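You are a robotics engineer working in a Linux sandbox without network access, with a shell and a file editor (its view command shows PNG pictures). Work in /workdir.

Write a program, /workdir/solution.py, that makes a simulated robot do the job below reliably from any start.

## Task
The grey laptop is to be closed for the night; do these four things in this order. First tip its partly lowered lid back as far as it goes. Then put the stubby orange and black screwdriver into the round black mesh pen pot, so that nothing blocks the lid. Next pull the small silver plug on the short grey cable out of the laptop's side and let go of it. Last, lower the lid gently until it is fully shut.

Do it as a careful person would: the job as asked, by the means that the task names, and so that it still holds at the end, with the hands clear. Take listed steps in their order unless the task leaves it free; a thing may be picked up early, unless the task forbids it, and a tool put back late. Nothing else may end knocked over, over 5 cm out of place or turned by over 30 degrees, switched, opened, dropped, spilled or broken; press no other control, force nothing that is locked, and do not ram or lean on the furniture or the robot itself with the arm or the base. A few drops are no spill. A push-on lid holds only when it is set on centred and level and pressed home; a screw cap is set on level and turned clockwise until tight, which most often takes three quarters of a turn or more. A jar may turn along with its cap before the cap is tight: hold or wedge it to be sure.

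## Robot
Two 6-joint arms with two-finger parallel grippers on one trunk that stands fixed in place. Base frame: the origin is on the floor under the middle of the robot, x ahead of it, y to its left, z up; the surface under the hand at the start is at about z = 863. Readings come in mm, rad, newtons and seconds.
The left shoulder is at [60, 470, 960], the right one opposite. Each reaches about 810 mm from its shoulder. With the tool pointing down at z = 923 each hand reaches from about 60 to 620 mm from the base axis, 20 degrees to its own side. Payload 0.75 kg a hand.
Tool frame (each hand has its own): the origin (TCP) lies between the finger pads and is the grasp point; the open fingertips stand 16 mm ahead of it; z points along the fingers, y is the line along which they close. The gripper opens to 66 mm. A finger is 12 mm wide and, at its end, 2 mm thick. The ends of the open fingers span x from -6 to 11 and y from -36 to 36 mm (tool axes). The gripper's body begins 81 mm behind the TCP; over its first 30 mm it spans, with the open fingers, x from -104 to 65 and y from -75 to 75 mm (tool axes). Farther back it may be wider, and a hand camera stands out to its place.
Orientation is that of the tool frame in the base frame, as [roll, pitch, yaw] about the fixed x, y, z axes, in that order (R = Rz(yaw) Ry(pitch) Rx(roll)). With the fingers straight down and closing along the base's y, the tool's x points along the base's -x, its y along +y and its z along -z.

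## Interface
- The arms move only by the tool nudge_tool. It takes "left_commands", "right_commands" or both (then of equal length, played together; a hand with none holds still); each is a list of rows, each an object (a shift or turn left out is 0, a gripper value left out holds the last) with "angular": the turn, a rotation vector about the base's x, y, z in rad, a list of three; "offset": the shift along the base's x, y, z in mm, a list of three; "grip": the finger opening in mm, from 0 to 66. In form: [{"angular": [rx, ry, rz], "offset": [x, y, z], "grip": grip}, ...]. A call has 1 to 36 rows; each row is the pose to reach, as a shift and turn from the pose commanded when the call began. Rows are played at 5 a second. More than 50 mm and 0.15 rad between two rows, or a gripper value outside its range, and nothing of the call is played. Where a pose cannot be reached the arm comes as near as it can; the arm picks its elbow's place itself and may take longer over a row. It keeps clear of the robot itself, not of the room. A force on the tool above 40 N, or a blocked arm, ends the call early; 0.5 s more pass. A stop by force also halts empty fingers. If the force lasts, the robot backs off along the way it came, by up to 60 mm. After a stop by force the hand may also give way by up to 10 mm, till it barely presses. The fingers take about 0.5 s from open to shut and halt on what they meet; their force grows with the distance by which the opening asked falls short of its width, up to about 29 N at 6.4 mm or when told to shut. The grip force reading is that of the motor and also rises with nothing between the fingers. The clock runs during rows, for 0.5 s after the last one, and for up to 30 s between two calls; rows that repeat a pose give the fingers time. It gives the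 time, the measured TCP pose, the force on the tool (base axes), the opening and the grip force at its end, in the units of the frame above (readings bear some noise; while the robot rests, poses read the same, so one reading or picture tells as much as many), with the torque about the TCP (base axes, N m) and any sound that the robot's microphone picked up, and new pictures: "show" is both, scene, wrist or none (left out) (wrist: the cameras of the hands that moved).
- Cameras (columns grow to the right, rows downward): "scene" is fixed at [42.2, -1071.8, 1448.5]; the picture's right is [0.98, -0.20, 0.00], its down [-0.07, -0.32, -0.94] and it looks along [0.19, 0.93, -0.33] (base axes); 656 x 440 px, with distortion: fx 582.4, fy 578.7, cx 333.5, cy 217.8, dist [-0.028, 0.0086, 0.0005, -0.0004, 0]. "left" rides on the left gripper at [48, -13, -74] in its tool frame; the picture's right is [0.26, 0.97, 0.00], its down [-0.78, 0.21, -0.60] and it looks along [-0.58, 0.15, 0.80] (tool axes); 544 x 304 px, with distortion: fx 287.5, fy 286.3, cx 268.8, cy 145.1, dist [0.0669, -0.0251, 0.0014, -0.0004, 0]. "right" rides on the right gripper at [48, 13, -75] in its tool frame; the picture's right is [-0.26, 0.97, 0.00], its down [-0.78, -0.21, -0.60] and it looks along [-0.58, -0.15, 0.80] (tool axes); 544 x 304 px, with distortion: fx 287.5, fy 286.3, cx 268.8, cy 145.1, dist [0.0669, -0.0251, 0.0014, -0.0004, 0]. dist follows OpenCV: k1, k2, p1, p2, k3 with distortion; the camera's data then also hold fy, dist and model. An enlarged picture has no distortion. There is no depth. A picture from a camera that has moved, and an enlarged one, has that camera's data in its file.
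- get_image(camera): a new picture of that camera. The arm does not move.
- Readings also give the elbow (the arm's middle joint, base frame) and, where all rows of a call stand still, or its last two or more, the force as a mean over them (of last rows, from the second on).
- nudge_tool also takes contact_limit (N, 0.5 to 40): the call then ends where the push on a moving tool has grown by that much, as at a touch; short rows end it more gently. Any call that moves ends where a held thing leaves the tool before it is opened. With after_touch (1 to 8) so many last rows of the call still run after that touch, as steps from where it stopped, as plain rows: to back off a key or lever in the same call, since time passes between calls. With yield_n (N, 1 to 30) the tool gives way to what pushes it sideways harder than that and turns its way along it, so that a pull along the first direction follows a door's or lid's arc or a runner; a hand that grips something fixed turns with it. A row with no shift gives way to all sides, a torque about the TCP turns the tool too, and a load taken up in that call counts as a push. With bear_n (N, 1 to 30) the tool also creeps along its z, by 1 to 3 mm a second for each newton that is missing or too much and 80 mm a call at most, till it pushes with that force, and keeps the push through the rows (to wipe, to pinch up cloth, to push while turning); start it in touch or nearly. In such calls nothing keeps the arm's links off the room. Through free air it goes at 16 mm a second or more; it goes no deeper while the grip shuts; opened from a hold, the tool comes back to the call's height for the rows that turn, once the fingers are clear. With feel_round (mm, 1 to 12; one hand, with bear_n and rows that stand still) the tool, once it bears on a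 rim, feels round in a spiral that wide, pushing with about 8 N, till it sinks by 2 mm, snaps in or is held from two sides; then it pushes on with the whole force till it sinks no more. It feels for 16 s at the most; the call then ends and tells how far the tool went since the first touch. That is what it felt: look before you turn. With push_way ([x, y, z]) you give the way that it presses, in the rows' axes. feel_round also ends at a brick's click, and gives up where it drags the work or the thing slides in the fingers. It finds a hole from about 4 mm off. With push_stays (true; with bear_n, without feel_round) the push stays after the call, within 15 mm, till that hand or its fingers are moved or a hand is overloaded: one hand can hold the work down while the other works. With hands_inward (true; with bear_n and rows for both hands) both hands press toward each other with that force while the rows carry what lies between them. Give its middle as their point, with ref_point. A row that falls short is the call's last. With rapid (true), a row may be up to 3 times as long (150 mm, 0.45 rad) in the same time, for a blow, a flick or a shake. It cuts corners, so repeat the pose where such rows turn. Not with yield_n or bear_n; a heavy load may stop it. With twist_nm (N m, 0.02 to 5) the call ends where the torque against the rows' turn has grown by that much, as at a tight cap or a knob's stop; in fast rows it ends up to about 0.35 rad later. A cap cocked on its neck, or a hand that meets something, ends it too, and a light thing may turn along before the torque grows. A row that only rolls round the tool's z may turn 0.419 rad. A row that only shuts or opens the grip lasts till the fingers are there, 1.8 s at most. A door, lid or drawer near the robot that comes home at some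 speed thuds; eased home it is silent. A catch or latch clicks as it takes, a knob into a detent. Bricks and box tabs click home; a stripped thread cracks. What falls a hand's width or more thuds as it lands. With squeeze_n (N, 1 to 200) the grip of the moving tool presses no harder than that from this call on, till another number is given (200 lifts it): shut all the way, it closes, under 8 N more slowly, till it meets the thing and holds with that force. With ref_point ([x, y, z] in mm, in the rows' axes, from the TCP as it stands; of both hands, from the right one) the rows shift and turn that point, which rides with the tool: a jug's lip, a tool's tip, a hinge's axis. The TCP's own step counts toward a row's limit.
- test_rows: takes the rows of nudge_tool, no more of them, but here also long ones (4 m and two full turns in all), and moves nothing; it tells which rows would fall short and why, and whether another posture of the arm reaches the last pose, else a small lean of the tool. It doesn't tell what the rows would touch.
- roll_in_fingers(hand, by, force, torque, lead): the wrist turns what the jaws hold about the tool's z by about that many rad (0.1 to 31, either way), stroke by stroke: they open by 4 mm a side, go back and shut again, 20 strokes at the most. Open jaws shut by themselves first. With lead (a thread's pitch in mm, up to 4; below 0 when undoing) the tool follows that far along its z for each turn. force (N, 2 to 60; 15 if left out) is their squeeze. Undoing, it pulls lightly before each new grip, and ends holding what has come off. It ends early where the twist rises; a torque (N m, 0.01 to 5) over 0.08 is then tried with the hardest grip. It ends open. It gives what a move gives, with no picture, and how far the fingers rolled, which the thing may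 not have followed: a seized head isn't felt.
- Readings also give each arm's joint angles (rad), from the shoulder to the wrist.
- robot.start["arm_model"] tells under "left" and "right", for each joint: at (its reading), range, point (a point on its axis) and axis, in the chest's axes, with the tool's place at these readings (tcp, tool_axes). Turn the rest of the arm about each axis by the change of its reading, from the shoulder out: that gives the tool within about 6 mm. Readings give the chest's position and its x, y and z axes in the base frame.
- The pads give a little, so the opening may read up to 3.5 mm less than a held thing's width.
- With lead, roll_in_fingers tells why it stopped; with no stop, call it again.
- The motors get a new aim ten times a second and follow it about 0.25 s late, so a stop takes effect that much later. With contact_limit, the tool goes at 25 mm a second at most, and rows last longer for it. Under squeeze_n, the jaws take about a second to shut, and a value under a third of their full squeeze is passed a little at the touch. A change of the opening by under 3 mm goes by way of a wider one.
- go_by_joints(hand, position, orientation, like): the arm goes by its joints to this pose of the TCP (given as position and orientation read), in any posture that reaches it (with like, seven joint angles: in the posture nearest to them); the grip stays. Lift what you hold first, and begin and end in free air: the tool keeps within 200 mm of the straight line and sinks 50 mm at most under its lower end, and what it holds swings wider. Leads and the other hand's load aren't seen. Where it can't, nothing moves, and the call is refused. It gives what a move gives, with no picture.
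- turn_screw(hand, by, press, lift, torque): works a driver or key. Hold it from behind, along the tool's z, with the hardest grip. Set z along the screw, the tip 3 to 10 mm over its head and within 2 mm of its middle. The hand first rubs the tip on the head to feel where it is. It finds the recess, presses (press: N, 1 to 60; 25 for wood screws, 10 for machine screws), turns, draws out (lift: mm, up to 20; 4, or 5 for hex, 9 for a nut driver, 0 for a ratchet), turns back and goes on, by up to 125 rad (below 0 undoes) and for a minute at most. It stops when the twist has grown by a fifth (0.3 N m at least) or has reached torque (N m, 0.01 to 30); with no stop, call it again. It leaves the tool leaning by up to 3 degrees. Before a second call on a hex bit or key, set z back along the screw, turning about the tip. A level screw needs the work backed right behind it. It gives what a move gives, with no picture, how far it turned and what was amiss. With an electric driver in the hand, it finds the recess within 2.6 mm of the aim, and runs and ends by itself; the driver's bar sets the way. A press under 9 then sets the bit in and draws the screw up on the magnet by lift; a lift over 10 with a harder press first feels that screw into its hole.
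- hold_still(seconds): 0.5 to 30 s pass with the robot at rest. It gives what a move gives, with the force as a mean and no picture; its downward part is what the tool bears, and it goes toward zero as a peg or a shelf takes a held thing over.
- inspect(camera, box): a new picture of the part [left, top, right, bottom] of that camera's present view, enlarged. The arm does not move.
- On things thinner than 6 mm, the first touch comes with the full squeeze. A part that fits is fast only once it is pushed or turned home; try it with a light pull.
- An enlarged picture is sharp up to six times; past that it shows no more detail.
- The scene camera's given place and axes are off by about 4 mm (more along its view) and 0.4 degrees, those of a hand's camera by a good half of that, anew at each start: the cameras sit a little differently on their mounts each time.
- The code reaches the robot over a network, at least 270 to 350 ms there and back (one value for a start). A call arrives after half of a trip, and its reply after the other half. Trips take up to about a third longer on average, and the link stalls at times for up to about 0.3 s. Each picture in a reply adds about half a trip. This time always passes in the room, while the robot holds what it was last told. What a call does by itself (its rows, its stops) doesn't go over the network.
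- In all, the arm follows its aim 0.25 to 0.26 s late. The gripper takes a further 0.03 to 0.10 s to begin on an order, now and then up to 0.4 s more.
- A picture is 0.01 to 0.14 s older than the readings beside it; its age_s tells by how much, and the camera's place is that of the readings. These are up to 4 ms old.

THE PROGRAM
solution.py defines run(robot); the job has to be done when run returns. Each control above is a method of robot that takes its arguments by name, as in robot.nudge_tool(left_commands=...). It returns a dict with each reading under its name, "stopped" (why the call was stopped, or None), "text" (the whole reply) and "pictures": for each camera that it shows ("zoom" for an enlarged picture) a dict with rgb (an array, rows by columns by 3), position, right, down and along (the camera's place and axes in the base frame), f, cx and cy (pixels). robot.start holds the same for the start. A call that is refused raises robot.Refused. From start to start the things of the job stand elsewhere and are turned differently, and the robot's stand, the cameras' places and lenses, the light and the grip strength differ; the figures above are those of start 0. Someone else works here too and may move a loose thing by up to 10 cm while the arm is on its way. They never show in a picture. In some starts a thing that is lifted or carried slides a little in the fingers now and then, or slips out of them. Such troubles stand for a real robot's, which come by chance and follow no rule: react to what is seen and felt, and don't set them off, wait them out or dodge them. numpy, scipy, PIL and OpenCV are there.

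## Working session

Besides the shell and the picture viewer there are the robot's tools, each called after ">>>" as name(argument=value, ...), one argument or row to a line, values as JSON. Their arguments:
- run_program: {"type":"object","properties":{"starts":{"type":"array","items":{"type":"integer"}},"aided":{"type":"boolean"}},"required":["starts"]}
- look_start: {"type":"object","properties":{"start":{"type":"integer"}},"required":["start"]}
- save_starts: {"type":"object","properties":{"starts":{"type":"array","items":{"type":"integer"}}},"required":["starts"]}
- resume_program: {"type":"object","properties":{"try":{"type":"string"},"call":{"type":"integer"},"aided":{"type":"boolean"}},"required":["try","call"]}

Start 0 reads:
time_s: 0.0
left_position: [265.4, 117.4, 1188.5]
left_orientation: [3.133, -0.005, -3.141]
left_wrist_force: [-0.1, 1.9, -1.4]
left_torque: [0.03, -0.01, -0.02]
left_grip_width: 66.1
left_grasp_force: 0.0
left_joint angles: [1.042, 0.361, 0.0, 0.613, 0.0, 2.178, 1.044]
left_elbow: [141.9, 330.1, 1220.0]
right_position: [255.5, -136.7, 1188.5]
right_orientation: [-3.133, -0.003, 3.141]
right_wrist_force: [0.8, 0.3, 1.0]
right_torque: [-0.1, -0.02, 0.01]
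right_grip_width: 66.1
right_grasp_force: 0.1
right_joint angles: [1.04, 0.239, 0.0, 0.803, -0.002, 2.108, 1.038]
right_elbow: [125.1, -359.1, 1237.0]
chest position: [0.0, 0.0, 960.1]
chest axes: [[1.0, -0.0002, 0.0], [0.0002, 1.0, 0.0], [0.0, 0.0, 1.0]]
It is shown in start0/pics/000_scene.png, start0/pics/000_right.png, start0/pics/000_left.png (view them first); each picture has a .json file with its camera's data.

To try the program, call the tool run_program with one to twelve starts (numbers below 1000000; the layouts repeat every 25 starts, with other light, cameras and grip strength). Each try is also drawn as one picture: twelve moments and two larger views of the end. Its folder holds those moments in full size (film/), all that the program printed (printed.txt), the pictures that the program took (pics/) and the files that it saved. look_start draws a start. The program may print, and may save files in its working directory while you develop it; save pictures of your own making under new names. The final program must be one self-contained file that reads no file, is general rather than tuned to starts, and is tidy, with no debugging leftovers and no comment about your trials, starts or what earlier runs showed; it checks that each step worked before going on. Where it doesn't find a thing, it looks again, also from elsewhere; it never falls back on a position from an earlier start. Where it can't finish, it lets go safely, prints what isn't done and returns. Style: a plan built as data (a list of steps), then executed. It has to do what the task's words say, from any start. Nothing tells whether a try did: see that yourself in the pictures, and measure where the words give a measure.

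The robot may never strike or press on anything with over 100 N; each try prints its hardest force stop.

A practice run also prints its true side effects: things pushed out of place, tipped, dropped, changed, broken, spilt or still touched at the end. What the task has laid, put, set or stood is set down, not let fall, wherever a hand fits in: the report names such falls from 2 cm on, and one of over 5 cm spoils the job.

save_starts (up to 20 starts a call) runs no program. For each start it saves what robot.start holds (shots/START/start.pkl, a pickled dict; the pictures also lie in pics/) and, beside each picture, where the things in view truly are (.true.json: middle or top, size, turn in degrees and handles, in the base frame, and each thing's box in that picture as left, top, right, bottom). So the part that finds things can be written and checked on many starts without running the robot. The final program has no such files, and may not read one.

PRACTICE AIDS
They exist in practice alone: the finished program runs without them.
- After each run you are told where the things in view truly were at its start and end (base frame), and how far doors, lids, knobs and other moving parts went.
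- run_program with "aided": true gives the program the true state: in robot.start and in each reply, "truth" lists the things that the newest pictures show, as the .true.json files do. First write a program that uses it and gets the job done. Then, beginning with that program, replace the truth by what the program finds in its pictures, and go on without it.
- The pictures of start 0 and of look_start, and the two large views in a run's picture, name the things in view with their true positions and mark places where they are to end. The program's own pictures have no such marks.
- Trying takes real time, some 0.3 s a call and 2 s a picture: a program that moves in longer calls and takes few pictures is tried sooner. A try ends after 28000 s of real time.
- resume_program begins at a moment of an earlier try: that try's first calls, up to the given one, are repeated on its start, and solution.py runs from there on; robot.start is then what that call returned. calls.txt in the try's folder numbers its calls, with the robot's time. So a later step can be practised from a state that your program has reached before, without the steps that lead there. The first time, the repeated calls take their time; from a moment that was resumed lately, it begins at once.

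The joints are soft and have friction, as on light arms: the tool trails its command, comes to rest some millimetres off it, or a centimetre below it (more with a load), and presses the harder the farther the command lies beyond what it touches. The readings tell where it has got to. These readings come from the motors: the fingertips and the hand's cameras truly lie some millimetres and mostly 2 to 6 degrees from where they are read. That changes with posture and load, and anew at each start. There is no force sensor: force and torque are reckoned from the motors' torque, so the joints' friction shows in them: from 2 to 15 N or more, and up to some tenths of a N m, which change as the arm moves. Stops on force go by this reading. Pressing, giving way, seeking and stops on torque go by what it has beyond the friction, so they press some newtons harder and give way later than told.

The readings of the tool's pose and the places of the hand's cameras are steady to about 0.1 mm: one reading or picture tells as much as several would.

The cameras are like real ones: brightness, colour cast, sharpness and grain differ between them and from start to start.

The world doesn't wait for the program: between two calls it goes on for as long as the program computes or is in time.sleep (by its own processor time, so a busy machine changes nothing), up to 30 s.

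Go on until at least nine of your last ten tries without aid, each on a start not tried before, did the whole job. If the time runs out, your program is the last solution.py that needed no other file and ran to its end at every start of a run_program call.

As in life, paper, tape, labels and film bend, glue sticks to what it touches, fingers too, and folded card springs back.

```bash
cd /workdir; ls -laR . | head -50; cat start0/pics/*.json; nproc; free -g; python3 -V
```

```text
.:
total 16
drwxr-xr-x  4 agent agent 4096 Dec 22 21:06 .
drwxr-xr-x 22 root  root  4096 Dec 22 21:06 ..
drwxr-xr-x  2 agent agent 4096 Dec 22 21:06 pics
drwxr-xr-x  3 agent agent 4096 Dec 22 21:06 start0

./pics:
total 8
drwxr-xr-x 2 agent agent 4096 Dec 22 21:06 .
drwxr-xr-x 4 agent agent 4096 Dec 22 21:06 ..

./start0:
total 12
drwxr-xr-x 3 agent agent 4096 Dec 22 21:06 .
drwxr-xr-x 4 agent agent 4096 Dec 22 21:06 ..
drwxr-xr-x 2 agent agent 4096 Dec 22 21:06 pics

./start0/pics:
total 976
drwxr-xr-x 2 agent agent   4096 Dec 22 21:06 .
drwxr-xr-x 3 agent agent   4096 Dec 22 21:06 ..
-rw-r--r-- 1 agent agent    273 Jan  1  1970 000_left.json
-rw-r--r-- 1 agent agent 236525 Jan  1  1970 000_left.png
-rw-r--r-- 1 agent agent    277 Jan  1  1970 000_right.json
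-rw-r--r-- 1 agent agent 302721 Jan  1  1970 000_right.png
-rw-r--r-- 1 agent agent    273 Jan  1  1970 000_scene.json
-rw-r--r-- 1 agent agent 435707 Jan  1  1970 000_scene.png
{"position": [217.4, 104.3, 1262.3], "right": [-0.257, 0.9663, 0.0093], "down": [0.7779, 0.2012, 0.5953], "along": [0.5734, 0.1603, -0.8034], "f": 287.5, "cx": 268.8, "cy": 145.1, "fy": 286.3, "dist": [0.0669, -0.0251, 0.0014, -0.0004, 0], "model": "radial", "age_s": 0.04}{"position": [208.4, -123.2, 1264.2], "right": [0.2553, 0.9668, -0.0087], "down": [0.7771, -0.1999, 0.5968], "along": [0.5753, -0.159, -0.8023], "f": 287.5, "cx": 268.8, "cy": 145.1, "fy": 286.3, "dist": [0.0669, -0.0251, 0.0014, -0.0004, 0], "model": "radial", "age_s": 0.044}{"position": [42.2, -1071.8, 1448.5], "right": [0.98, -0.1989, 0.0], "down": [-0.0651, -0.3207, -0.9449], "along": [0.1879, 0.9261, -0.3272], "f": 582.4, "cx": 333.5, "cy": 217.8, "fy": 578.7, "dist": [-0.028, 0.0086, 0.0005, -0.0004, 0], "model": "radial", "age_s": 0.071}2
               total        used        free      shared  buff/cache   available
Mem:               3           0           3           0           0           3
Swap:              0           0           0
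Python 3.13.15
```

View /workdir/start0/pics/000_scene.png

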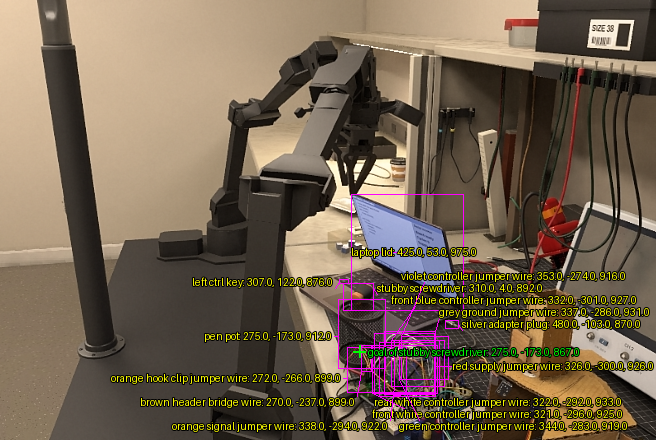

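View /workdir/start0/pics/000_right.png

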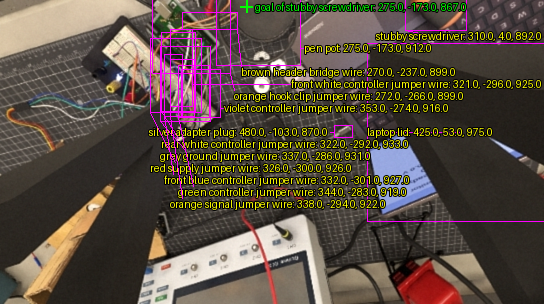

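View /workdir/start0/pics/000_left.png

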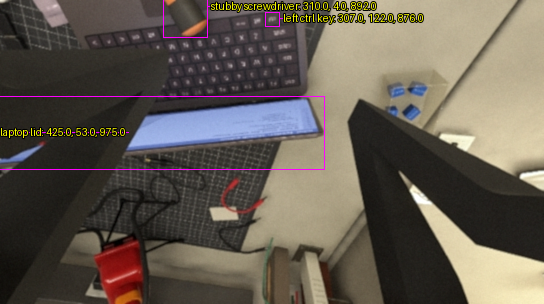

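>>> save_starts(
  starts=[0,1,2,3,4,5,6,7,8,9,10,11,12],
)

```text
shots/0: start.pkl, pics/000_scene.true.json, pics/000_right.true.json, pics/000_left.true.json
shots/1: start.pkl, pics/000_scene.true.json, pics/000_right.true.json, pics/000_left.true.json
shots/2: start.pkl, pics/000_scene.true.json, pics/000_right.true.json, pics/000_left.true.json
shots/3: start.pkl, pics/000_scene.true.json, pics/000_right.true.json, pics/000_left.true.json
shots/4: start.pkl, pics/000_scene.true.json, pics/000_right.true.json, pics/000_left.true.json
shots/5: start.pkl, pics/000_scene.true.json, pics/000_right.true.json, pics/000_left.true.json
shots/6: start.pkl, pics/000_scene.true.json, pics/000_right.true.json, pics/000_left.true.json
shots/7: start.pkl, pics/000_scene.true.json, pics/000_right.true.json, pics/000_left.true.json
shots/8: start.pkl, pics/000_scene.true.json, pics/000_right.true.json, pics/000_left.true.json
shots/9: start.pkl, pics/000_scene.true.json, pics/000_right.true.json, pics/000_left.true.json
shots/10: start.pkl, pics/000_scene.true.json, pics/000_right.true.json, pics/000_left.true.json
shots/11: start.pkl, pics/000_scene.true.json, pics/000_right.true.json, pics/000_left.true.json
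shots/12: start.pkl, pics/000_scene.true.json, pics/000_right.true.json, pics/000_left.true.json
```

>>> save_starts(
  starts=[13,14,15,16,17,18,19,20,21,22,23,24],
)

```text
shots/13: start.pkl, pics/000_scene.true.json, pics/000_right.true.json, pics/000_left.true.json
shots/14: start.pkl, pics/000_scene.true.json, pics/000_right.true.json, pics/000_left.true.json
shots/15: start.pkl, pics/000_scene.true.json, pics/000_right.true.json, pics/000_left.true.json
shots/16: start.pkl, pics/000_scene.true.json, pics/000_right.true.json, pics/000_left.true.json
shots/17: start.pkl, pics/000_scene.true.json, pics/000_right.true.json, pics/000_left.true.json
shots/18: start.pkl, pics/000_scene.true.json, pics/000_right.true.json, pics/000_left.true.json
shots/19: start.pkl, pics/000_scene.true.json, pics/000_right.true.json, pics/000_left.true.json
shots/20: start.pkl, pics/000_scene.true.json, pics/000_right.true.json, pics/000_left.true.json
shots/21: start.pkl, pics/000_scene.true.json, pics/000_right.true.json, pics/000_left.true.json
shots/22: start.pkl, pics/000_scene.true.json, pics/000_right.true.json, pics/000_left.true.json
shots/23: start.pkl, pics/000_scene.true.json, pics/000_right.true.json, pics/000_left.true.json
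shots/24: start.pkl, pics/000_scene.true.json, pics/000_right.true.json, pics/000_left.true.json
```

```bash
cd /workdir; ls -R shots/0; cat shots/0/pics/000_scene.true.json; echo; python3 -c "
import pickle,pprint
d=pickle.load(open('shots/0/start.pkl','rb'))
for k,v in d.items():
    if k=='pictures':
        for c,p in v.items():
            print(c,{a:(b if a!='rgb' else b.shape) for a,b in p.items()})
    else: print(k,':',pprint.pformat(v,width=200))
"; pip list 2>/dev/null
```

```text
shots/0:
pics
start.pkl

shots/0/pics:
000_left.json
000_left.png
000_left.true.json
000_right.json
000_right.png
000_right.true.json
000_scene.json
000_scene.png
000_scene.true.json
{"time_s": 0.0, "things": [{"name": "laptop lid", "centre": [425.0, 53.0, 975.0], "handles": [[393.0, 39.0, 1072.0]], "moves": "turns", "axis": [-0.39, 0.92, 0.0], "pivot": [455.0, 66.0, 877.0], "now": 70.0, "shut_open": [0.0, 130.0], "box": [351, 194, 463, 310]}, {"name": "stubby screwdriver", "centre": [310.0, 4.0, 892.0], "size": [95.0, 36.0, 33.0], "yaw": -136.0, "tilt": 0, "foot_top_z": [875.0, 909.0], "handles": [[329.0, 22.0, 891.0]], "box": [343, 283, 373, 310]}, {"name": "pen pot", "top": [275.0, -173.0, 867.0], "size": [55.0, 55.0], "yaw": -90.0}, {"name": "silver adapter plug", "centre": [480.0, -103.0, 870.0], "size": [11.0, 6.0, 27.0], "yaw": 23.0, "tilt": 90, "foot_top_z": [867.0, 873.0], "box": [445, 320, 458, 328]}, {"name": "pen pot", "centre": [275.0, -173.0, 912.0], "size": [80.0, 80.0, 98.0], "yaw": -90.0, "tilt": 0, "foot_top_z": [863.0, 961.0], "box": [338, 299, 385, 368]}, {"name": "rear white controller jumper wire", "centre": [322.0, -292.0, 933.0], "corners": [[354.0, -321.0, 943.0], [297.0, -257.0, 943.0], [276.0, -260.0, 894.0], [329.0, -334.0, 890.0]], "top_z": 962.0, "box":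 [374, 333, 434, 392]}, {"name": "grey ground jumper wire", "centre": [337.0, -286.0, 931.0], "corners": [[360.0, -317.0, 933.0], [319.0, -249.0, 943.0], [296.0, -250.0, 894.0], [344.0, -344.0, 890.0]], "top_z": 960.0, "box": [384, 331, 435, 394]}, {"name": "brown header bridge wire", "centre": [270.0, -237.0, 899.0], "corners": [[270.0, -201.0, 903.0], [270.0, -201.0, 903.0], [260.0, -268.0, 894.0], [265.0, -266.0, 894.0]], "top_z": 903.0, "box": [361, 345, 371, 371]}, {"name": "front white controller jumper wire", "centre": [321.0, -296.0, 925.0], "corners": [[356.0, -342.0, 889.0], [271.0, -262.0, 894.0], [271.0, -262.0, 894.0], [356.0, -342.0, 889.0]], "top_z": 949.0, "box": [372, 345, 437, 393]}, {"name": "red supply jumper wire", "centre": [326.0, -300.0, 926.0], "corners": [[354.0, -333.0, 933.0], [307.0, -264.0, 931.0], [285.0, -256.0, 894.0], [314.0, -342.0, 890.0]], "top_z": 953.0, "box": [379, 342, 435, 396]}, {"name": "front blue controller jumper wire", "centre": [332.0, -301.0, 927.0], "corners": [[357.0, -308.0, 939.0], [305.0, -286.0, 930.0], [291.0, -307.0, 894.0], [363.0, -327.0, 890.0]], "top_z": 958.0, "box": [391, 340, 439, 386]}, {"name": "green controller jumper wire", "centre": [344.0, -283.0, 919.0], "corners": [[367.0, -281.0, 936.0], [322.0, -261.0, 924.0], [309.0, -298.0, 894.0], [366.0, -317.0, 890.0]], "top_z": 941.0, "box": [399, 340, 439, 379]}, {"name": "orange signal jumper wire", "centre": [338.0, -294.0, 922.0], "corners": [[368.0, -310.0, 919.0], [314.0, -273.0, 931.0], [298.0, -304.0, 894.0], [373.0, -328.0, 890.0]], "top_z": 949.0, "box": [394, 340, 444, 386]}, {"name": "orange hook clip jumper wire", "centre": [272.0, -266.0, 899.0], "corners": [[312.0, -331.0, 890.0], [257.0, -205.0, 900.0], [240.0, -217.0, 889.0], [299.0, -329.0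, 893.0]], "top_z": 907.0, "box": [347, 347, 406, 392]}, {"name": "violet controller jumper wire", "centre": [353.0, -274.0, 916.0], "corners": [[375.0, -267.0, 931.0], [335.0, -252.0, 927.0], [314.0, -296.0, 894.0], [387.0, -310.0, 890.0]], "top_z": 941.0, "box": [401, 336, 448, 379]}, {"name": "left ctrl key", "centre": [307.0, 122.0, 876.0], "handles": [[307.0, 122.0, 877.0]], "moves": "slides", "axis": [0.0, 0.0, -1.0], "now": -0.0, "shut_open": [0.0, 1.0], "box": [339, 279, 348, 283]}]}
stopped : None
text : ('time_s: 0.0\n'
 'left_position: [265.4, 117.4, 1188.5]\n'
 'left_orientation: [3.133, -0.005, -3.141]\n'
 'left_wrist_force: [-0.1, 1.9, -1.4]\n'
 'left_torque: [0.03, -0.01, -0.02]\n'
 'left_grip_width: 66.1\n'
 'left_grasp_force: 0.0\n'
 'left_joint angles: [1.042, 0.361, 0.0, 0.613, 0.0, 2.178, 1.044]\n'
 'left_elbow: [141.9, 330.1, 1220.0]\n'
 'right_position: [255.5, -136.7, 1188.5]\n'
 'right_orientation: [-3.133, -0.003, 3.141]\n'
 'right_wrist_force: [0.8, 0.3, 1.0]\n'
 'right_torque: [-0.1, -0.02, 0.01]\n'
 'right_grip_width: 66.1\n'
 'right_grasp_force: 0.1\n'
 'right_joint angles: [1.04, 0.239, 0.0, 0.803, -0.002, 2.108, 1.038]\n'
 'right_elbow: [125.1, -359.1, 1237.0]\n'
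 'chest position: [0.0, 0.0, 960.1]\n'
 'chest axes: [[1.0, -0.0002, 0.0], [0.0002, 1.0, 0.0], [0.0, 0.0, 1.0]]')
time_s : 0.0
left_position : [265.4, 117.4, 1188.5]
left_orientation : [3.133, -0.005, -3.141]
left_wrist_force : [-0.1, 1.9, -1.4]
left_torque : [0.03, -0.01, -0.02]
left_grip_width : 66.1
left_grasp_force : 0.0
left_joint angles : [1.042, 0.361, 0.0, 0.613, 0.0, 2.178, 1.044]
left_elbow : [141.9, 330.1, 1220.0]
right_position : [255.5, -136.7, 1188.5]
right_orientation : [-3.133, -0.003, 3.141]
right_wrist_force : [0.8, 0.3, 1.0]
right_torque : [-0.1, -0.02, 0.01]
right_grip_width : 66.1
right_grasp_force : 0.1
right_joint angles : [1.04, 0.239, 0.0, 0.803, -0.002, 2.108, 1.038]
right_elbow : [125.1, -359.1, 1237.0]
chest position : [0.0, 0.0, 960.1]
chest axes : [[1.0, -0.0002, 0.0], [0.0002, 1.0, 0.0], [0.0, 0.0, 1.0]]
scene {'position': array([   42.2, -1071.8,  1448.5]), 'right': array([ 0.98  , -0.1989,  0.    ]), 'down': array([-0.0651, -0.3207, -0.9449]), 'along': array([ 0.1879,  0.9261, -0.3272]), 'f': 582.4, 'cx': 333.5, 'cy': 217.8, 'fy': 578.7, 'dist': array([-0.028 ,  0.0086,  0.0005, -0.0004,  0.    ]), 'model': 'radial', 'age_s': 0.071, 'rgb': (440, 656, 3)}
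right {'position': array([ 208.4, -123.2, 1264.2]), 'right': array([ 0.2553,  0.9668, -0.0087]), 'down': array([ 0.7771, -0.1999,  0.5968]), 'along': array([ 0.5753, -0.159 , -0.8023]), 'f': 287.5, 'cx': 268.8, 'cy': 145.1, 'fy': 286.3, 'dist': array([ 0.0669, -0.0251,  0.0014, -0.0004,  0.    ]), 'model': 'radial', 'age_s': 0.044, 'rgb': (304, 544, 3)}
left {'position': array([ 217.4,  104.3, 1262.3]), 'right': array([-0.257 ,  0.9663,  0.0093]), 'down': array([0.7779, 0.2012, 0.5953]), 'along': array([ 0.5734,  0.1603, -0.8034]), 'f': 287.5, 'cx': 268.8, 'cy': 145.1, 'fy': 286.3, 'dist': array([ 0.0669, -0.0251,  0.0014, -0.0004,  0.    ]), 'model': 'radial', 'age_s': 0.04, 'rgb': (304, 544, 3)}
arm_model : {'left': {'at': [1.04266, 0.36146, 0.0, 0.61244, 0.0007, 2.17817, 1.04301],
          'axis': [[0.0, 0.0, -1.0], [0.8638, 0.5039, 0.0], [0.0, 0.0, 0.0], [0.8638, 0.5039, 0.0], [-0.4167, 0.7144, -0.5622], [0.864, 0.5035, -0.0006], [0.0057, -0.0086, 0.9999]],
          'point': [[60.0, 470.0, -48.0], [60.0, 470.0, 0.0], [60.0, 470.0, 0.0], [141.5, 330.3, 259.6], [224.9, 187.4, 372.0], [266.5, 116.0, 428.2], [265.9, 116.9, 323.5]],
          'range': [[-3.05433, 3.05433], [-1.81514, 1.22173], [0.0, 0.0], [0.03491, 3.10669], [-3.05433, 3.05433], [-1.8326, 2.19911], [-3.05433, 3.05433]],
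          'slides': [False, False, False, False, False, False, False],
          'tcp': [265.5, 117.7, 228.5],
          'tool_axes': [[-1.0, -0.0007, 0.0049], [-0.0006, 1.0, 0.0086], [-0.0049, 0.0086, -1.0]]},
 'right': {'at': [1.04091, 0.23981, 0.0, 0.80338, -0.00105, 2.10766, 1.03917],
           'axis': [[0.0, 0.0, 1.0], [-0.8629, 0.5054, 0.0], [0.0, 0.0, 0.0], [-0.8629, 0.5054, 0.0], [0.4367, 0.7456, 0.5035], [-0.8626, 0.5058, -0.0009], [-0.0039, -0.0084, -1.0]],
           'point': [[60.0, -470.0, -48.1], [60.0, -470.0, 0.0], [60.0, -470.0, 0.0], [125.2, -358.6, 277.3], [212.6, -209.5, 378.0], [256.2, -134.9, 428.3], [255.8, -135.8, 323.6]],
           'range': [[-3.05433, 3.05433], [-1.81514, 1.22173], [0.0, 0.0], [0.03491, 3.10669], [-3.05433, 3.05433], [-1.8326, 2.19911], [-3.05433, 3.05433]],
           'slides': [False, False, False, False, False, False, False],
           'tcp': [255.5, -136.6, 228.6],
           'tool_axes': [[-1.0, -0.0005, 0.0031], [-0.0005, 1.0, -0.0084], [-0.0031, -0.0084, -1.0]]}}
```

```bash
cd /workdir; cat > tab.py <<'E'
import json,pickle,numpy as np
for s in range(25):
    T={}
    for c in ['scene','left','right']:
        for t in json.load(open(f'shots/{s}/pics/000_{c}.true.json'))['things']:
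            if 'centre' in t: T[t['name']]=t
    d=pickle.load(open(f'shots/{s}/start.pkl','rb'))
    L=T['laptop lid'];S=T['stubby screwdriver'];P=T['pen pot'];G=T.get('silver adapter plug',{})
    a=np.array(L['axis']);a/=np.linalg.norm(a);u=np.array([a[1],-a[0],0]);p=np.array(L['pivot'])
    loc=lambda q:np.round([(np.array(q)-p)@u,(np.array(q)-p)@a,q[2]]).astype(int).tolist()
    yaw=np.degrees(np.arctan2(u[1],u[0]))
    print(s,'piv',L['pivot'],'yaw %.0f'%yaw,'ang',L['now'],'h',loc(L['handles'][0]),'| sd',S['centre'],loc(S['centre']),S['yaw'],'| pot',P['centre'][:2],loc(P['centre'])[:2],'| plug',G.get('centre'),loc(G['centre']) if G else None,G.get('yaw'))
    print('     ',d['left_position'],d['right_position'],d['pictures']['scene']['position'],d['chest position'],[n for n in T if 'wire' not in n and n not in('laptop lid','stubby screwdriver','pen pot','silver adapter plug')])
E
python3 tab.py; python3 -c "
from PIL import Image
for c in ['scene','left','right']:
    ims=[Image.open(f'shots/{s}/pics/000_{c}.png') for s in range(12)]
    w,h=ims[0].size
    M=Image.new('RGB',(w*3,h*4))
    for i,m in enumerate(ims): M.paste(m,(i%3*w,i//3*h))
    M.save(f'/tmp/m_{c}.png')
"
```

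```text
0 piv [455.0, 66.0, 877.0] yaw 23 ang 70.0 h [-68, -1, 1072] | sd [310.0, 4.0, 892.0] [-158, 0, 892] -136.0 | pot [275.0, -173.0] [-259, -150] | plug [480.0, -103.0, 870.0] [-43, -165, 870] 23.0
      [265.4, 117.4, 1188.5] [255.5, -136.7, 1188.5] [   42.2 -1071.8  1448.5] [0.0, 0.0, 960.1] ['left ctrl key']
1 piv [455.0, 66.0, 877.0] yaw 23 ang 70.0 h [-68, -1, 1072] | sd [344.0, -21.0, 892.0] [-136, -37, 892] 128.0 | pot [275.0, -173.0] [-259, -150] | plug [480.0, -103.0, 870.0] [-43, -165, 870] 23.0
      [300.9, 470.3, 1188.4] [252.4, -144.0, 1188.7] [-221.4 -511.3 1358.5] [-0.3, -0.0, 960.1] []Traceback (most recent call last):
  File "/workdir/tab.py", line 8, in <module>
    L=T['laptop lid'];S=T['stubby screwdriver'];P=T['pen pot'];G=T.get('silver adapter plug',{})
                                                  ~^^^^^^^^^^^
KeyError: 'pen pot'
```

View /tmp/m_scene.png

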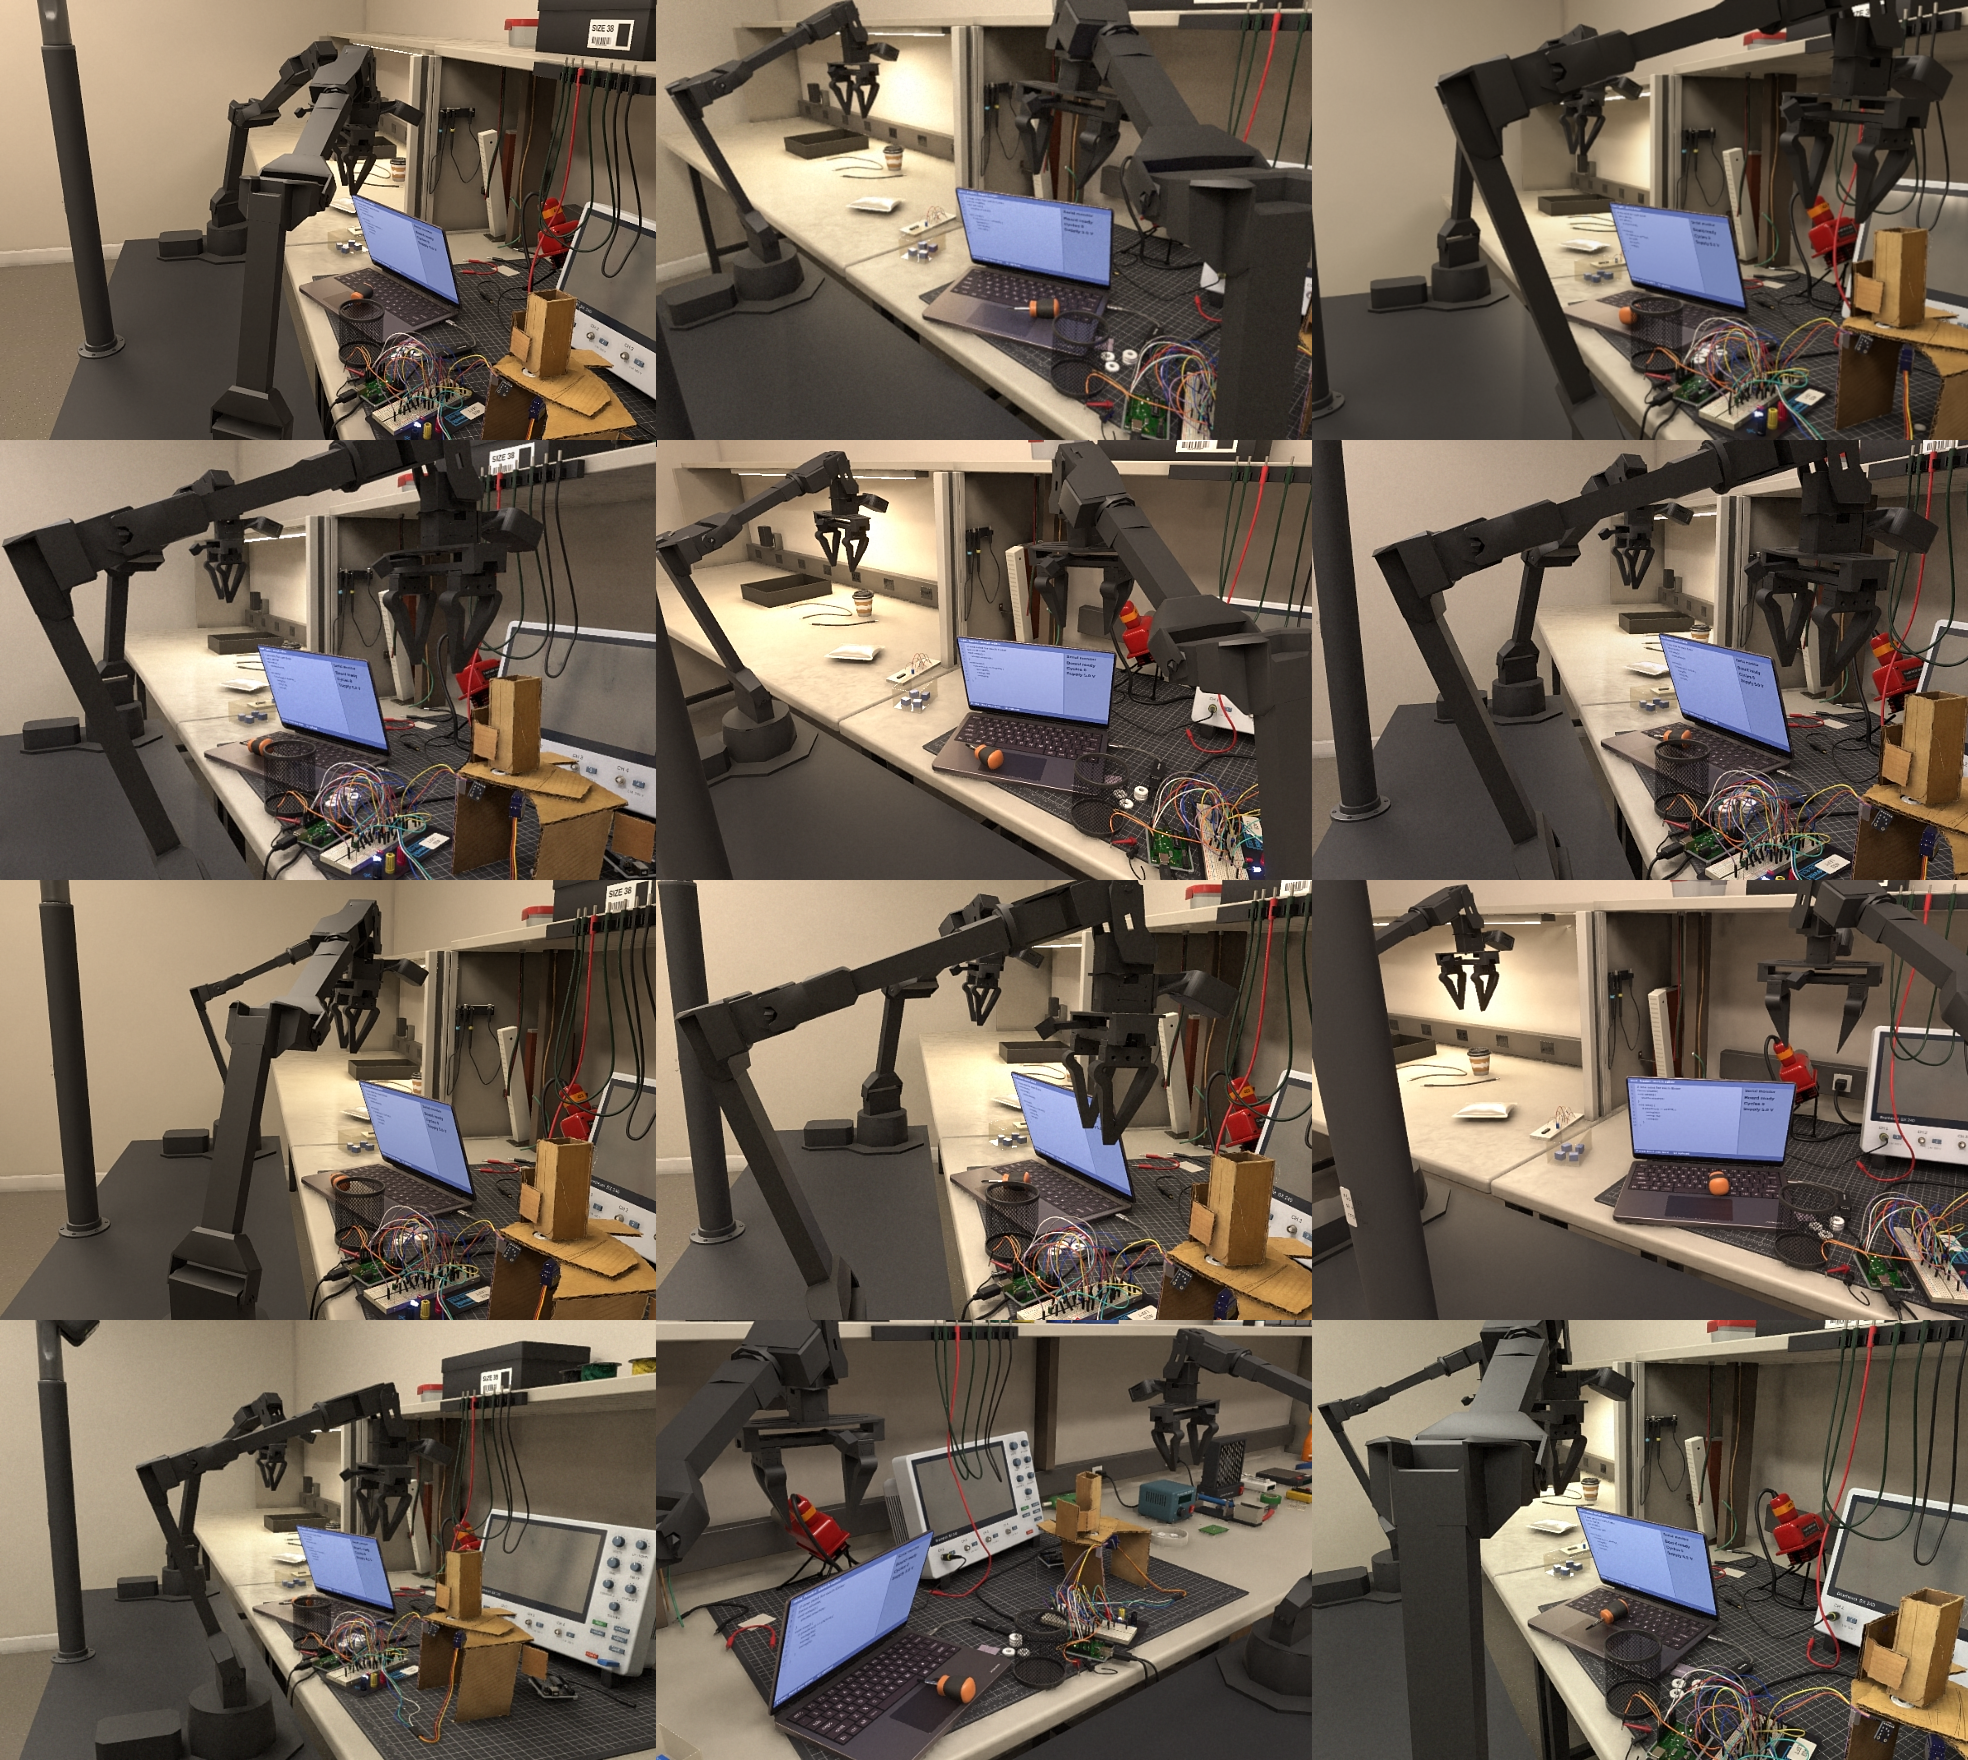

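View /tmp/m_right.png

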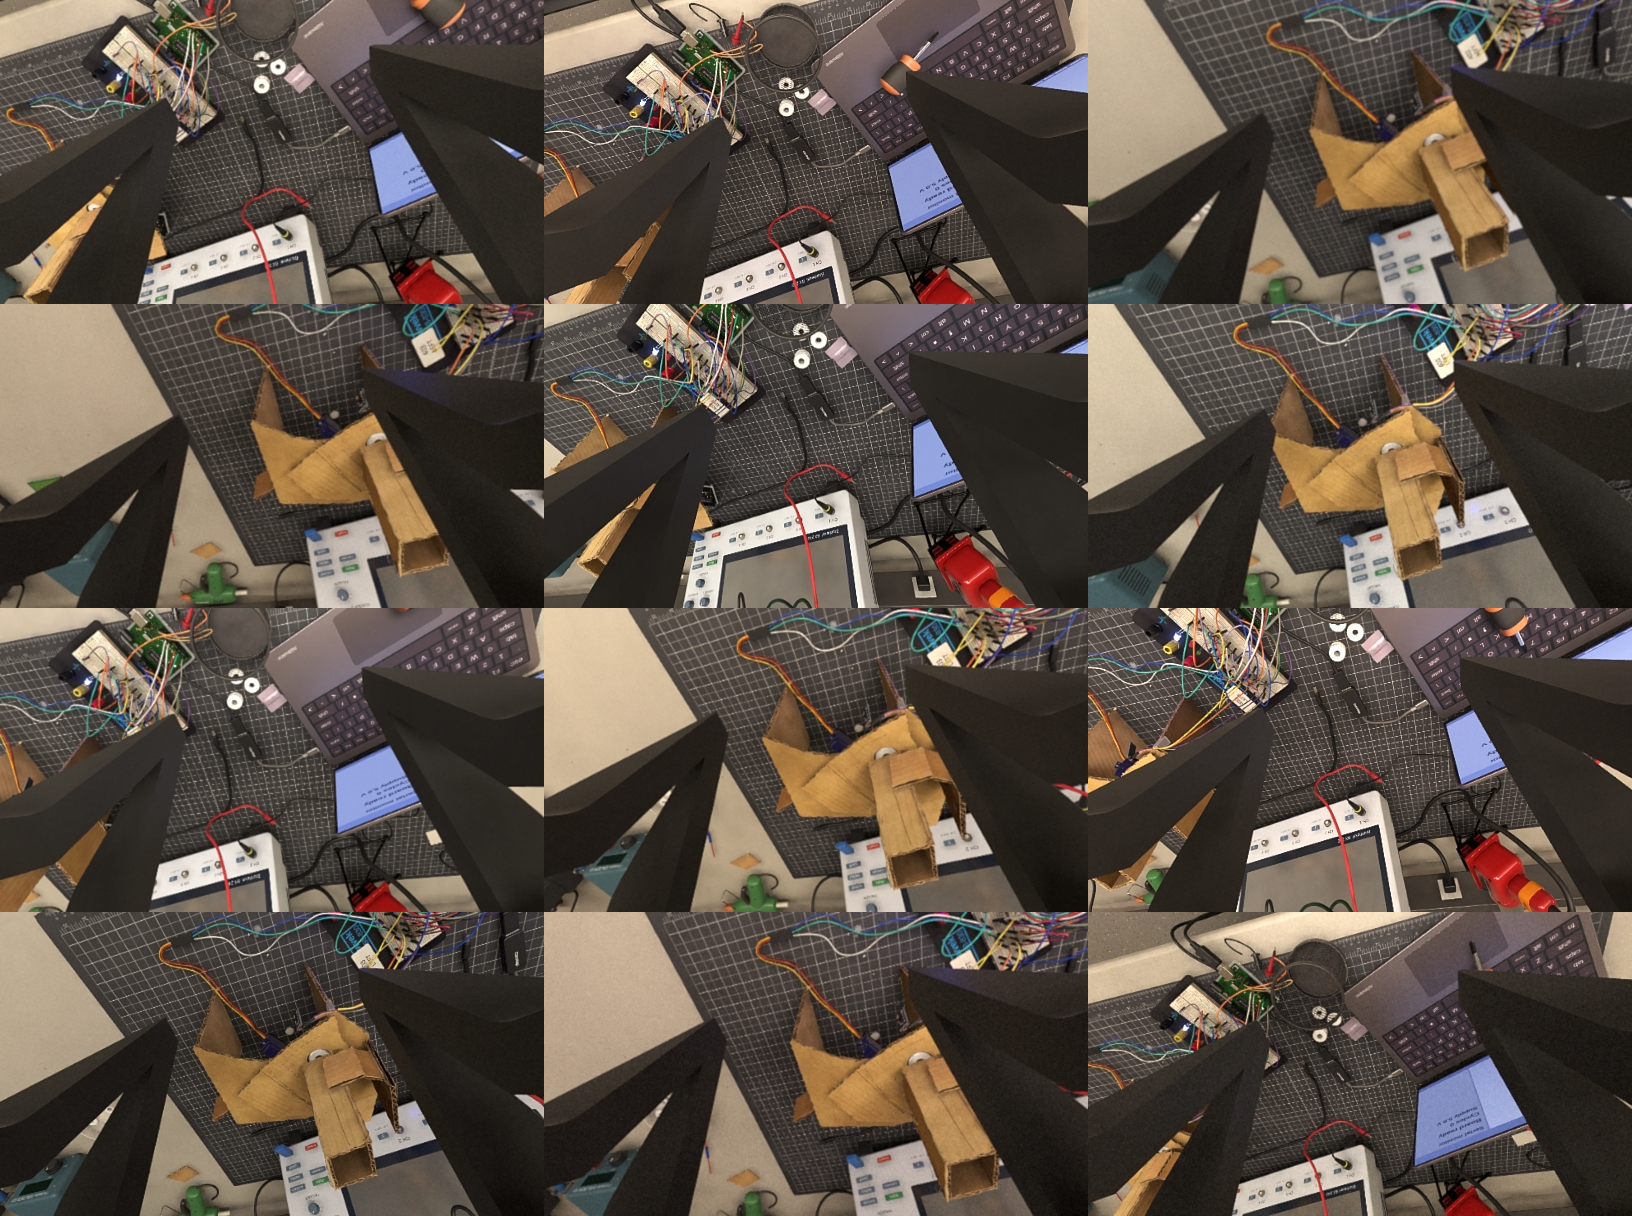

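View /tmp/m_left.png

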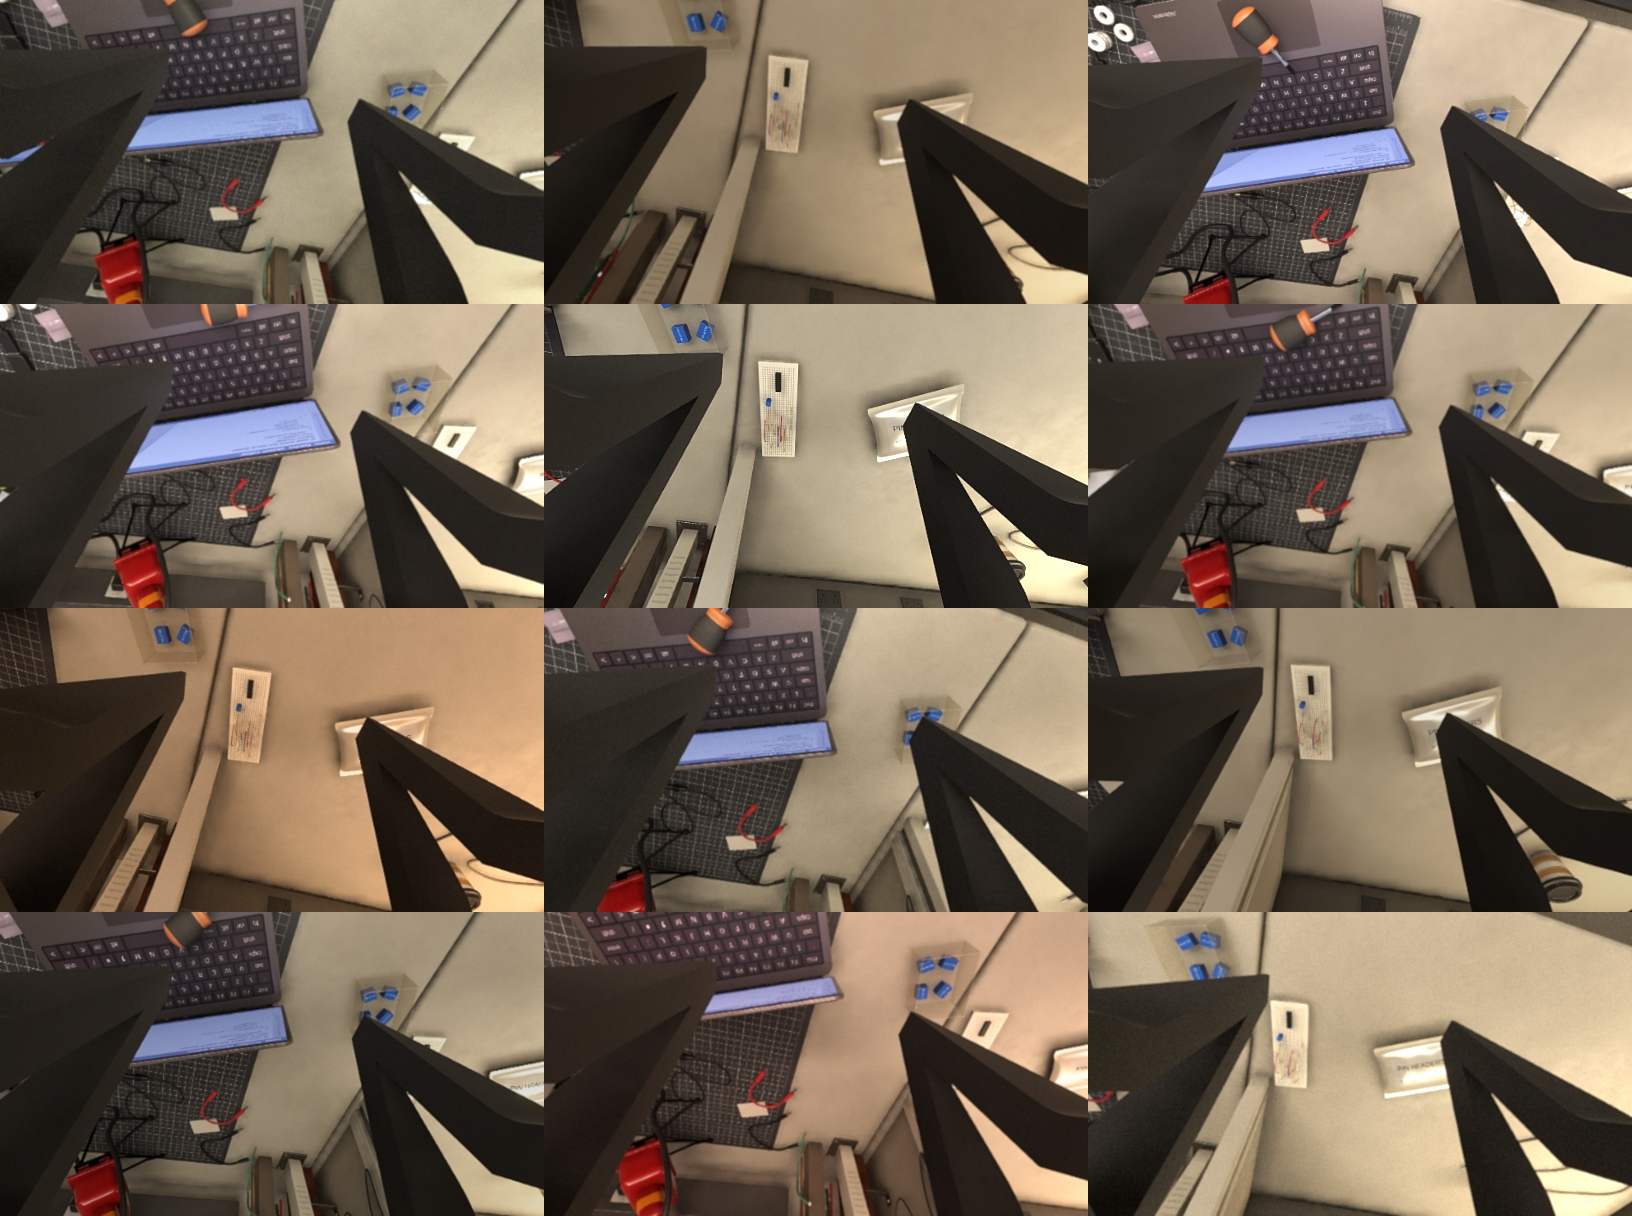

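```bash
cd /workdir; cat > tab.py <<'E'
import json,pickle,numpy as np
for s in range(25):
    T={}
    for c in ['scene','left','right']:
        for t in json.load(open(f'shots/{s}/pics/000_{c}.true.json'))['things']:
            if 'centre' in t: T[t['name']]=t
    d=pickle.load(open(f'shots/{s}/start.pkl','rb'))
    L=T['laptop lid'];S=T.get('stubby screwdriver',{});P=T.get('pen pot',{});G=T.get('silver adapter plug',{})
    a=np.array(L['axis']);a/=np.linalg.norm(a);u=np.array([a[1],-a[0],0]);p=np.array(L['pivot'])
    loc=lambda q:np.round([(np.array(q)-p)@u,(np.array(q)-p)@a,q[2]]).astype(int).tolist() if q else None
    yaw=np.degrees(np.arctan2(u[1],u[0]))
    print(s,'piv',L['pivot'],'yaw %.0f'%yaw,L['now'],'| sd',S.get('centre'),loc(S.get('centre')),S.get('yaw'),'| pot',P.get('centre'),'| plug',G.get('centre'),np.round(d['left_position']),np.round(d['right_position']),np.round(d['pictures']['scene']['position']))
E
python3 tab.py; python3 -c "
import cv2,scipy,numpy;print(cv2.__version__,scipy.__version__,numpy.__version__); print(hasattr(cv2,'SIFT_create'))"; python3 -c "help('modules')" 2>/dev/null | tr -s ' ' '\n' | grep -i -E "mujoco|torch|sklearn|matplotlib|numba|skimage"
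```

```text
0 piv [455.0, 66.0, 877.0] yaw 23 70.0 | sd [310.0, 4.0, 892.0] [-158, 0, 892] -136.0 | pot [275.0, -173.0, 912.0] | plug [480.0, -103.0, 870.0] [ 265.  117. 1188.] [ 256. -137. 1188.] [   42. -1072.  1448.]
1 piv [455.0, 66.0, 877.0] yaw 23 70.0 | sd [344.0, -21.0, 892.0] [-136, -37, 892] 128.0 | pot [275.0, -173.0, 912.0] | plug [480.0, -103.0, 870.0] [ 301.  470. 1188.] [ 252. -144. 1189.] [-221. -511. 1358.]
2 piv [455.0, 116.0, 877.0] yaw 23 70.0 | sd [318.0, 59.0, 892.0] [-148, 1, 892] 49.0 | pot None | plug None [ 250.  146. 1188.] [ 300. -470. 1158.] [ -94. -894. 1227.]
3 piv [455.0, 116.0, 877.0] yaw 23 70.0 | sd [292.0, 125.0, 892.0] [-147, 72, 892] 111.0 | pot None | plug [480.0, -53.0, 870.0] [ 251.  146. 1189.] [ 300. -470. 1158.] [ -21. -928. 1244.]
4 piv [455.0, 66.0, 877.0] yaw 23 70.0 | sd [275.0, 63.0, 892.0] [-167, 67, 892] 81.0 | pot [275.0, -173.0, 912.0] | plug [480.0, -103.0, 870.0] [ 301.  470. 1183.] [ 260. -129. 1189.] [-299. -432. 1382.]
5 piv [455.0, 66.0, 877.0] yaw 23 69.9 | sd [324.0, 64.0, 892.0] [-121, 49, 892] 131.0 | pot None | plug [480.0, -103.0, 870.0] [ 266.  116. 1188.] [ 300. -470. 1158.] [  34. -947. 1270.]
6 piv [455.0, 66.0, 877.0] yaw 23 70.0 | sd [270.0, 56.0, 892.0] [-174, 63, 892] 96.0 | pot [275.0, -173.0, 912.0] | plug [480.0, -103.0, 870.0] [ 300.  470. 1186.] [ 265. -120. 1188.] [  117. -1047.  1288.]
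7 piv [455.0, 66.0, 877.0] yaw 23 70.0 | sd [302.0, 38.0, 892.0] [-152, 34, 892] 157.0 | pot None | plug [480.0, -103.0, 870.0] [ 263.  124. 1188.] [ 301. -470. 1158.] [ 118. -963. 1306.]
8 piv [455.0, 16.0, 877.0] yaw 23 70.0 | sd [383.0, -37.0, 893.0] [-87, -21, 893] 29.0 | pot [275.0, -223.0, 912.0] | plug [480.0, -153.0, 870.0] [ 301.  470. 1185.] [ 285. -210. 1189.] [-413. -370. 1341.]
9 piv [455.0, 66.0, 877.0] yaw 23 70.0 | sd [303.0, 75.0, 892.0] [-136, 68, 892] 140.0 | pot None | plug [480.0, -103.0, 870.0] [ 260.  130. 1189.] [ 300. -470. 1158.] [  -54. -1288.  1294.]
10 piv [455.0, 116.0, 877.0] yaw 23 70.0 | sd [308.0, 31.0, 892.0] [-169, -21, 892] 26.0 | pot None | plug [480.0, -53.0, 870.0] [ 296.  195. 1188.] [ 300. -470. 1159.] [-306.  407. 1374.]
11 piv [505.0, 16.0, 877.0] yaw 23 70.0 | sd [380.0, -15.0, 892.0] [-127, 20, 892] -167.0 | pot [325.0, -223.0, 912.0] | plug [530.0, -153.0, 870.0] [ 301.  470. 1185.] [ 252. -143. 1188.] [  67. -704. 1300.]
12 piv [505.0, 16.0, 877.0] yaw 23 70.0 | sd [445.0, -24.0, 893.0] [-71, -13, 893] -164.0 | pot [325.0, -223.0, 912.0] | plug [530.0, -153.0, 870.0] [ 301.  470. 1182.] [ 262. -124. 1188.] [ 170. -706. 1382.]
13 piv [455.0, 66.0, 877.0] yaw 23 70.0 | sd [377.0, -37.0, 893.0] [-112, -64, 893] 161.0 | pot [275.0, -173.0, 912.0] | plug [480.0, -103.0, 870.0] [ 300.  470. 1184.] [ 255. -139. 1188.] [-213. -552. 1247.]
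14 piv [505.0, 116.0, 877.0] yaw 23 70.0 | sd [344.0, 91.0, 892.0] [-158, 40, 892] 71.0 | pot None | plug [530.0, -53.0, 870.0] [ 259.  131. 1189.] [ 300. -470. 1158.] [-122.   16. 1517.]
15 piv [455.0, 16.0, 877.0] yaw 23 70.0 | sd [393.0, -27.0, 893.0] [-74, -15, 893] 45.0 | pot [275.0, -223.0, 912.0] | plug [480.0, -153.0, 870.0] [ 301.  470. 1186.] [ 251. -145. 1188.] [-227. -590. 1253.]
16 piv [505.0, 66.0, 877.0] yaw 23 70.0 | sd [379.0, 8.0, 892.0] [-139, -4, 892] -83.0 | pot [325.0, -173.0, 912.0] | plug [530.0, -103.0, 870.0] [ 301.  470. 1186.] [ 258. -132. 1189.] [-217. -489. 1319.]
17 piv [455.0, 66.0, 877.0] yaw 23 70.0 | sd [391.0, -44.0, 893.0] [-102, -76, 893] -167.0 | pot [275.0, -173.0, 912.0] | plug [480.0, -103.0, 870.0] [ 266.  116. 1189.] [ 252. -144. 1189.] [-231. -587. 1261.]
18 piv [455.0, 66.0, 877.0] yaw 23 70.0 | sd [331.0, 32.0, 892.0] [-127, 17, 892] -119.0 | pot [275.0, -173.0, 912.0] | plug [480.0, -103.0, 870.0] [ 259.  131. 1188.] [ 255. -140. 1189.] [  95. -766. 1255.]
19 piv [505.0, 66.0, 877.0] yaw 23 70.0 | sd [358.0, -15.0, 892.0] [-167, -17, 892] 170.0 | pot [325.0, -173.0, 912.0] | plug [530.0, -103.0, 870.0] [ 301.  470. 1188.] [ 253. -142. 1188.] [ 231. -693. 1303.]
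20 piv [455.0, 116.0, 877.0] yaw 23 70.0 | sd [282.0, 151.0, 892.0] [-146, 100, 892] -124.0 | pot None | plug [480.0, -53.0, 870.0] [ 294.  198. 1189.] [ 300. -470. 1158.] [-235.  513. 1262.]
21 piv [505.0, 16.0, 877.0] yaw 23 70.0 | sd [411.0, -121.0, 892.0] [-140, -89, 892] -141.0 | pot [325.0, -223.0, 912.0] | plug [530.0, -153.0, 870.0] [ 301.  470. 1186.] [ 287. -209. 1189.] [ 148. -680. 1438.]
22 piv [505.0, 66.0, 877.0] yaw 23 70.0 | sd [360.0, 32.0, 892.0] [-147, 25, 892] -84.0 | pot [325.0, -173.0, 912.0] | plug [530.0, -103.0, 870.0] [ 300.  471. 1184.] [ 258. -132. 1188.] [ 192. -673. 1353.]
23 piv [505.0, 66.0, 877.0] yaw 23 70.0 | sd [419.0, -50.0, 892.0] [-124, -73, 892] -8.0 | pot [325.0, -173.0, 912.0] | plug [530.0, -103.0, 870.0] [ 301.  470. 1185.] [ 267. -114. 1188.] [ 129. -670. 1318.]
24 piv [455.0, 66.0, 877.0] yaw 23 70.0 | sd [352.0, -91.0, 892.0] [-156, -104, 892] -92.0 | pot None | plug [480.0, -103.0, 870.0] [ 301.  469. 1158.] [ 300. -470. 1158.] [ -184. -1160.  1341.]
4.12.0 1.16.1 2.3.5
True
mujoco
```

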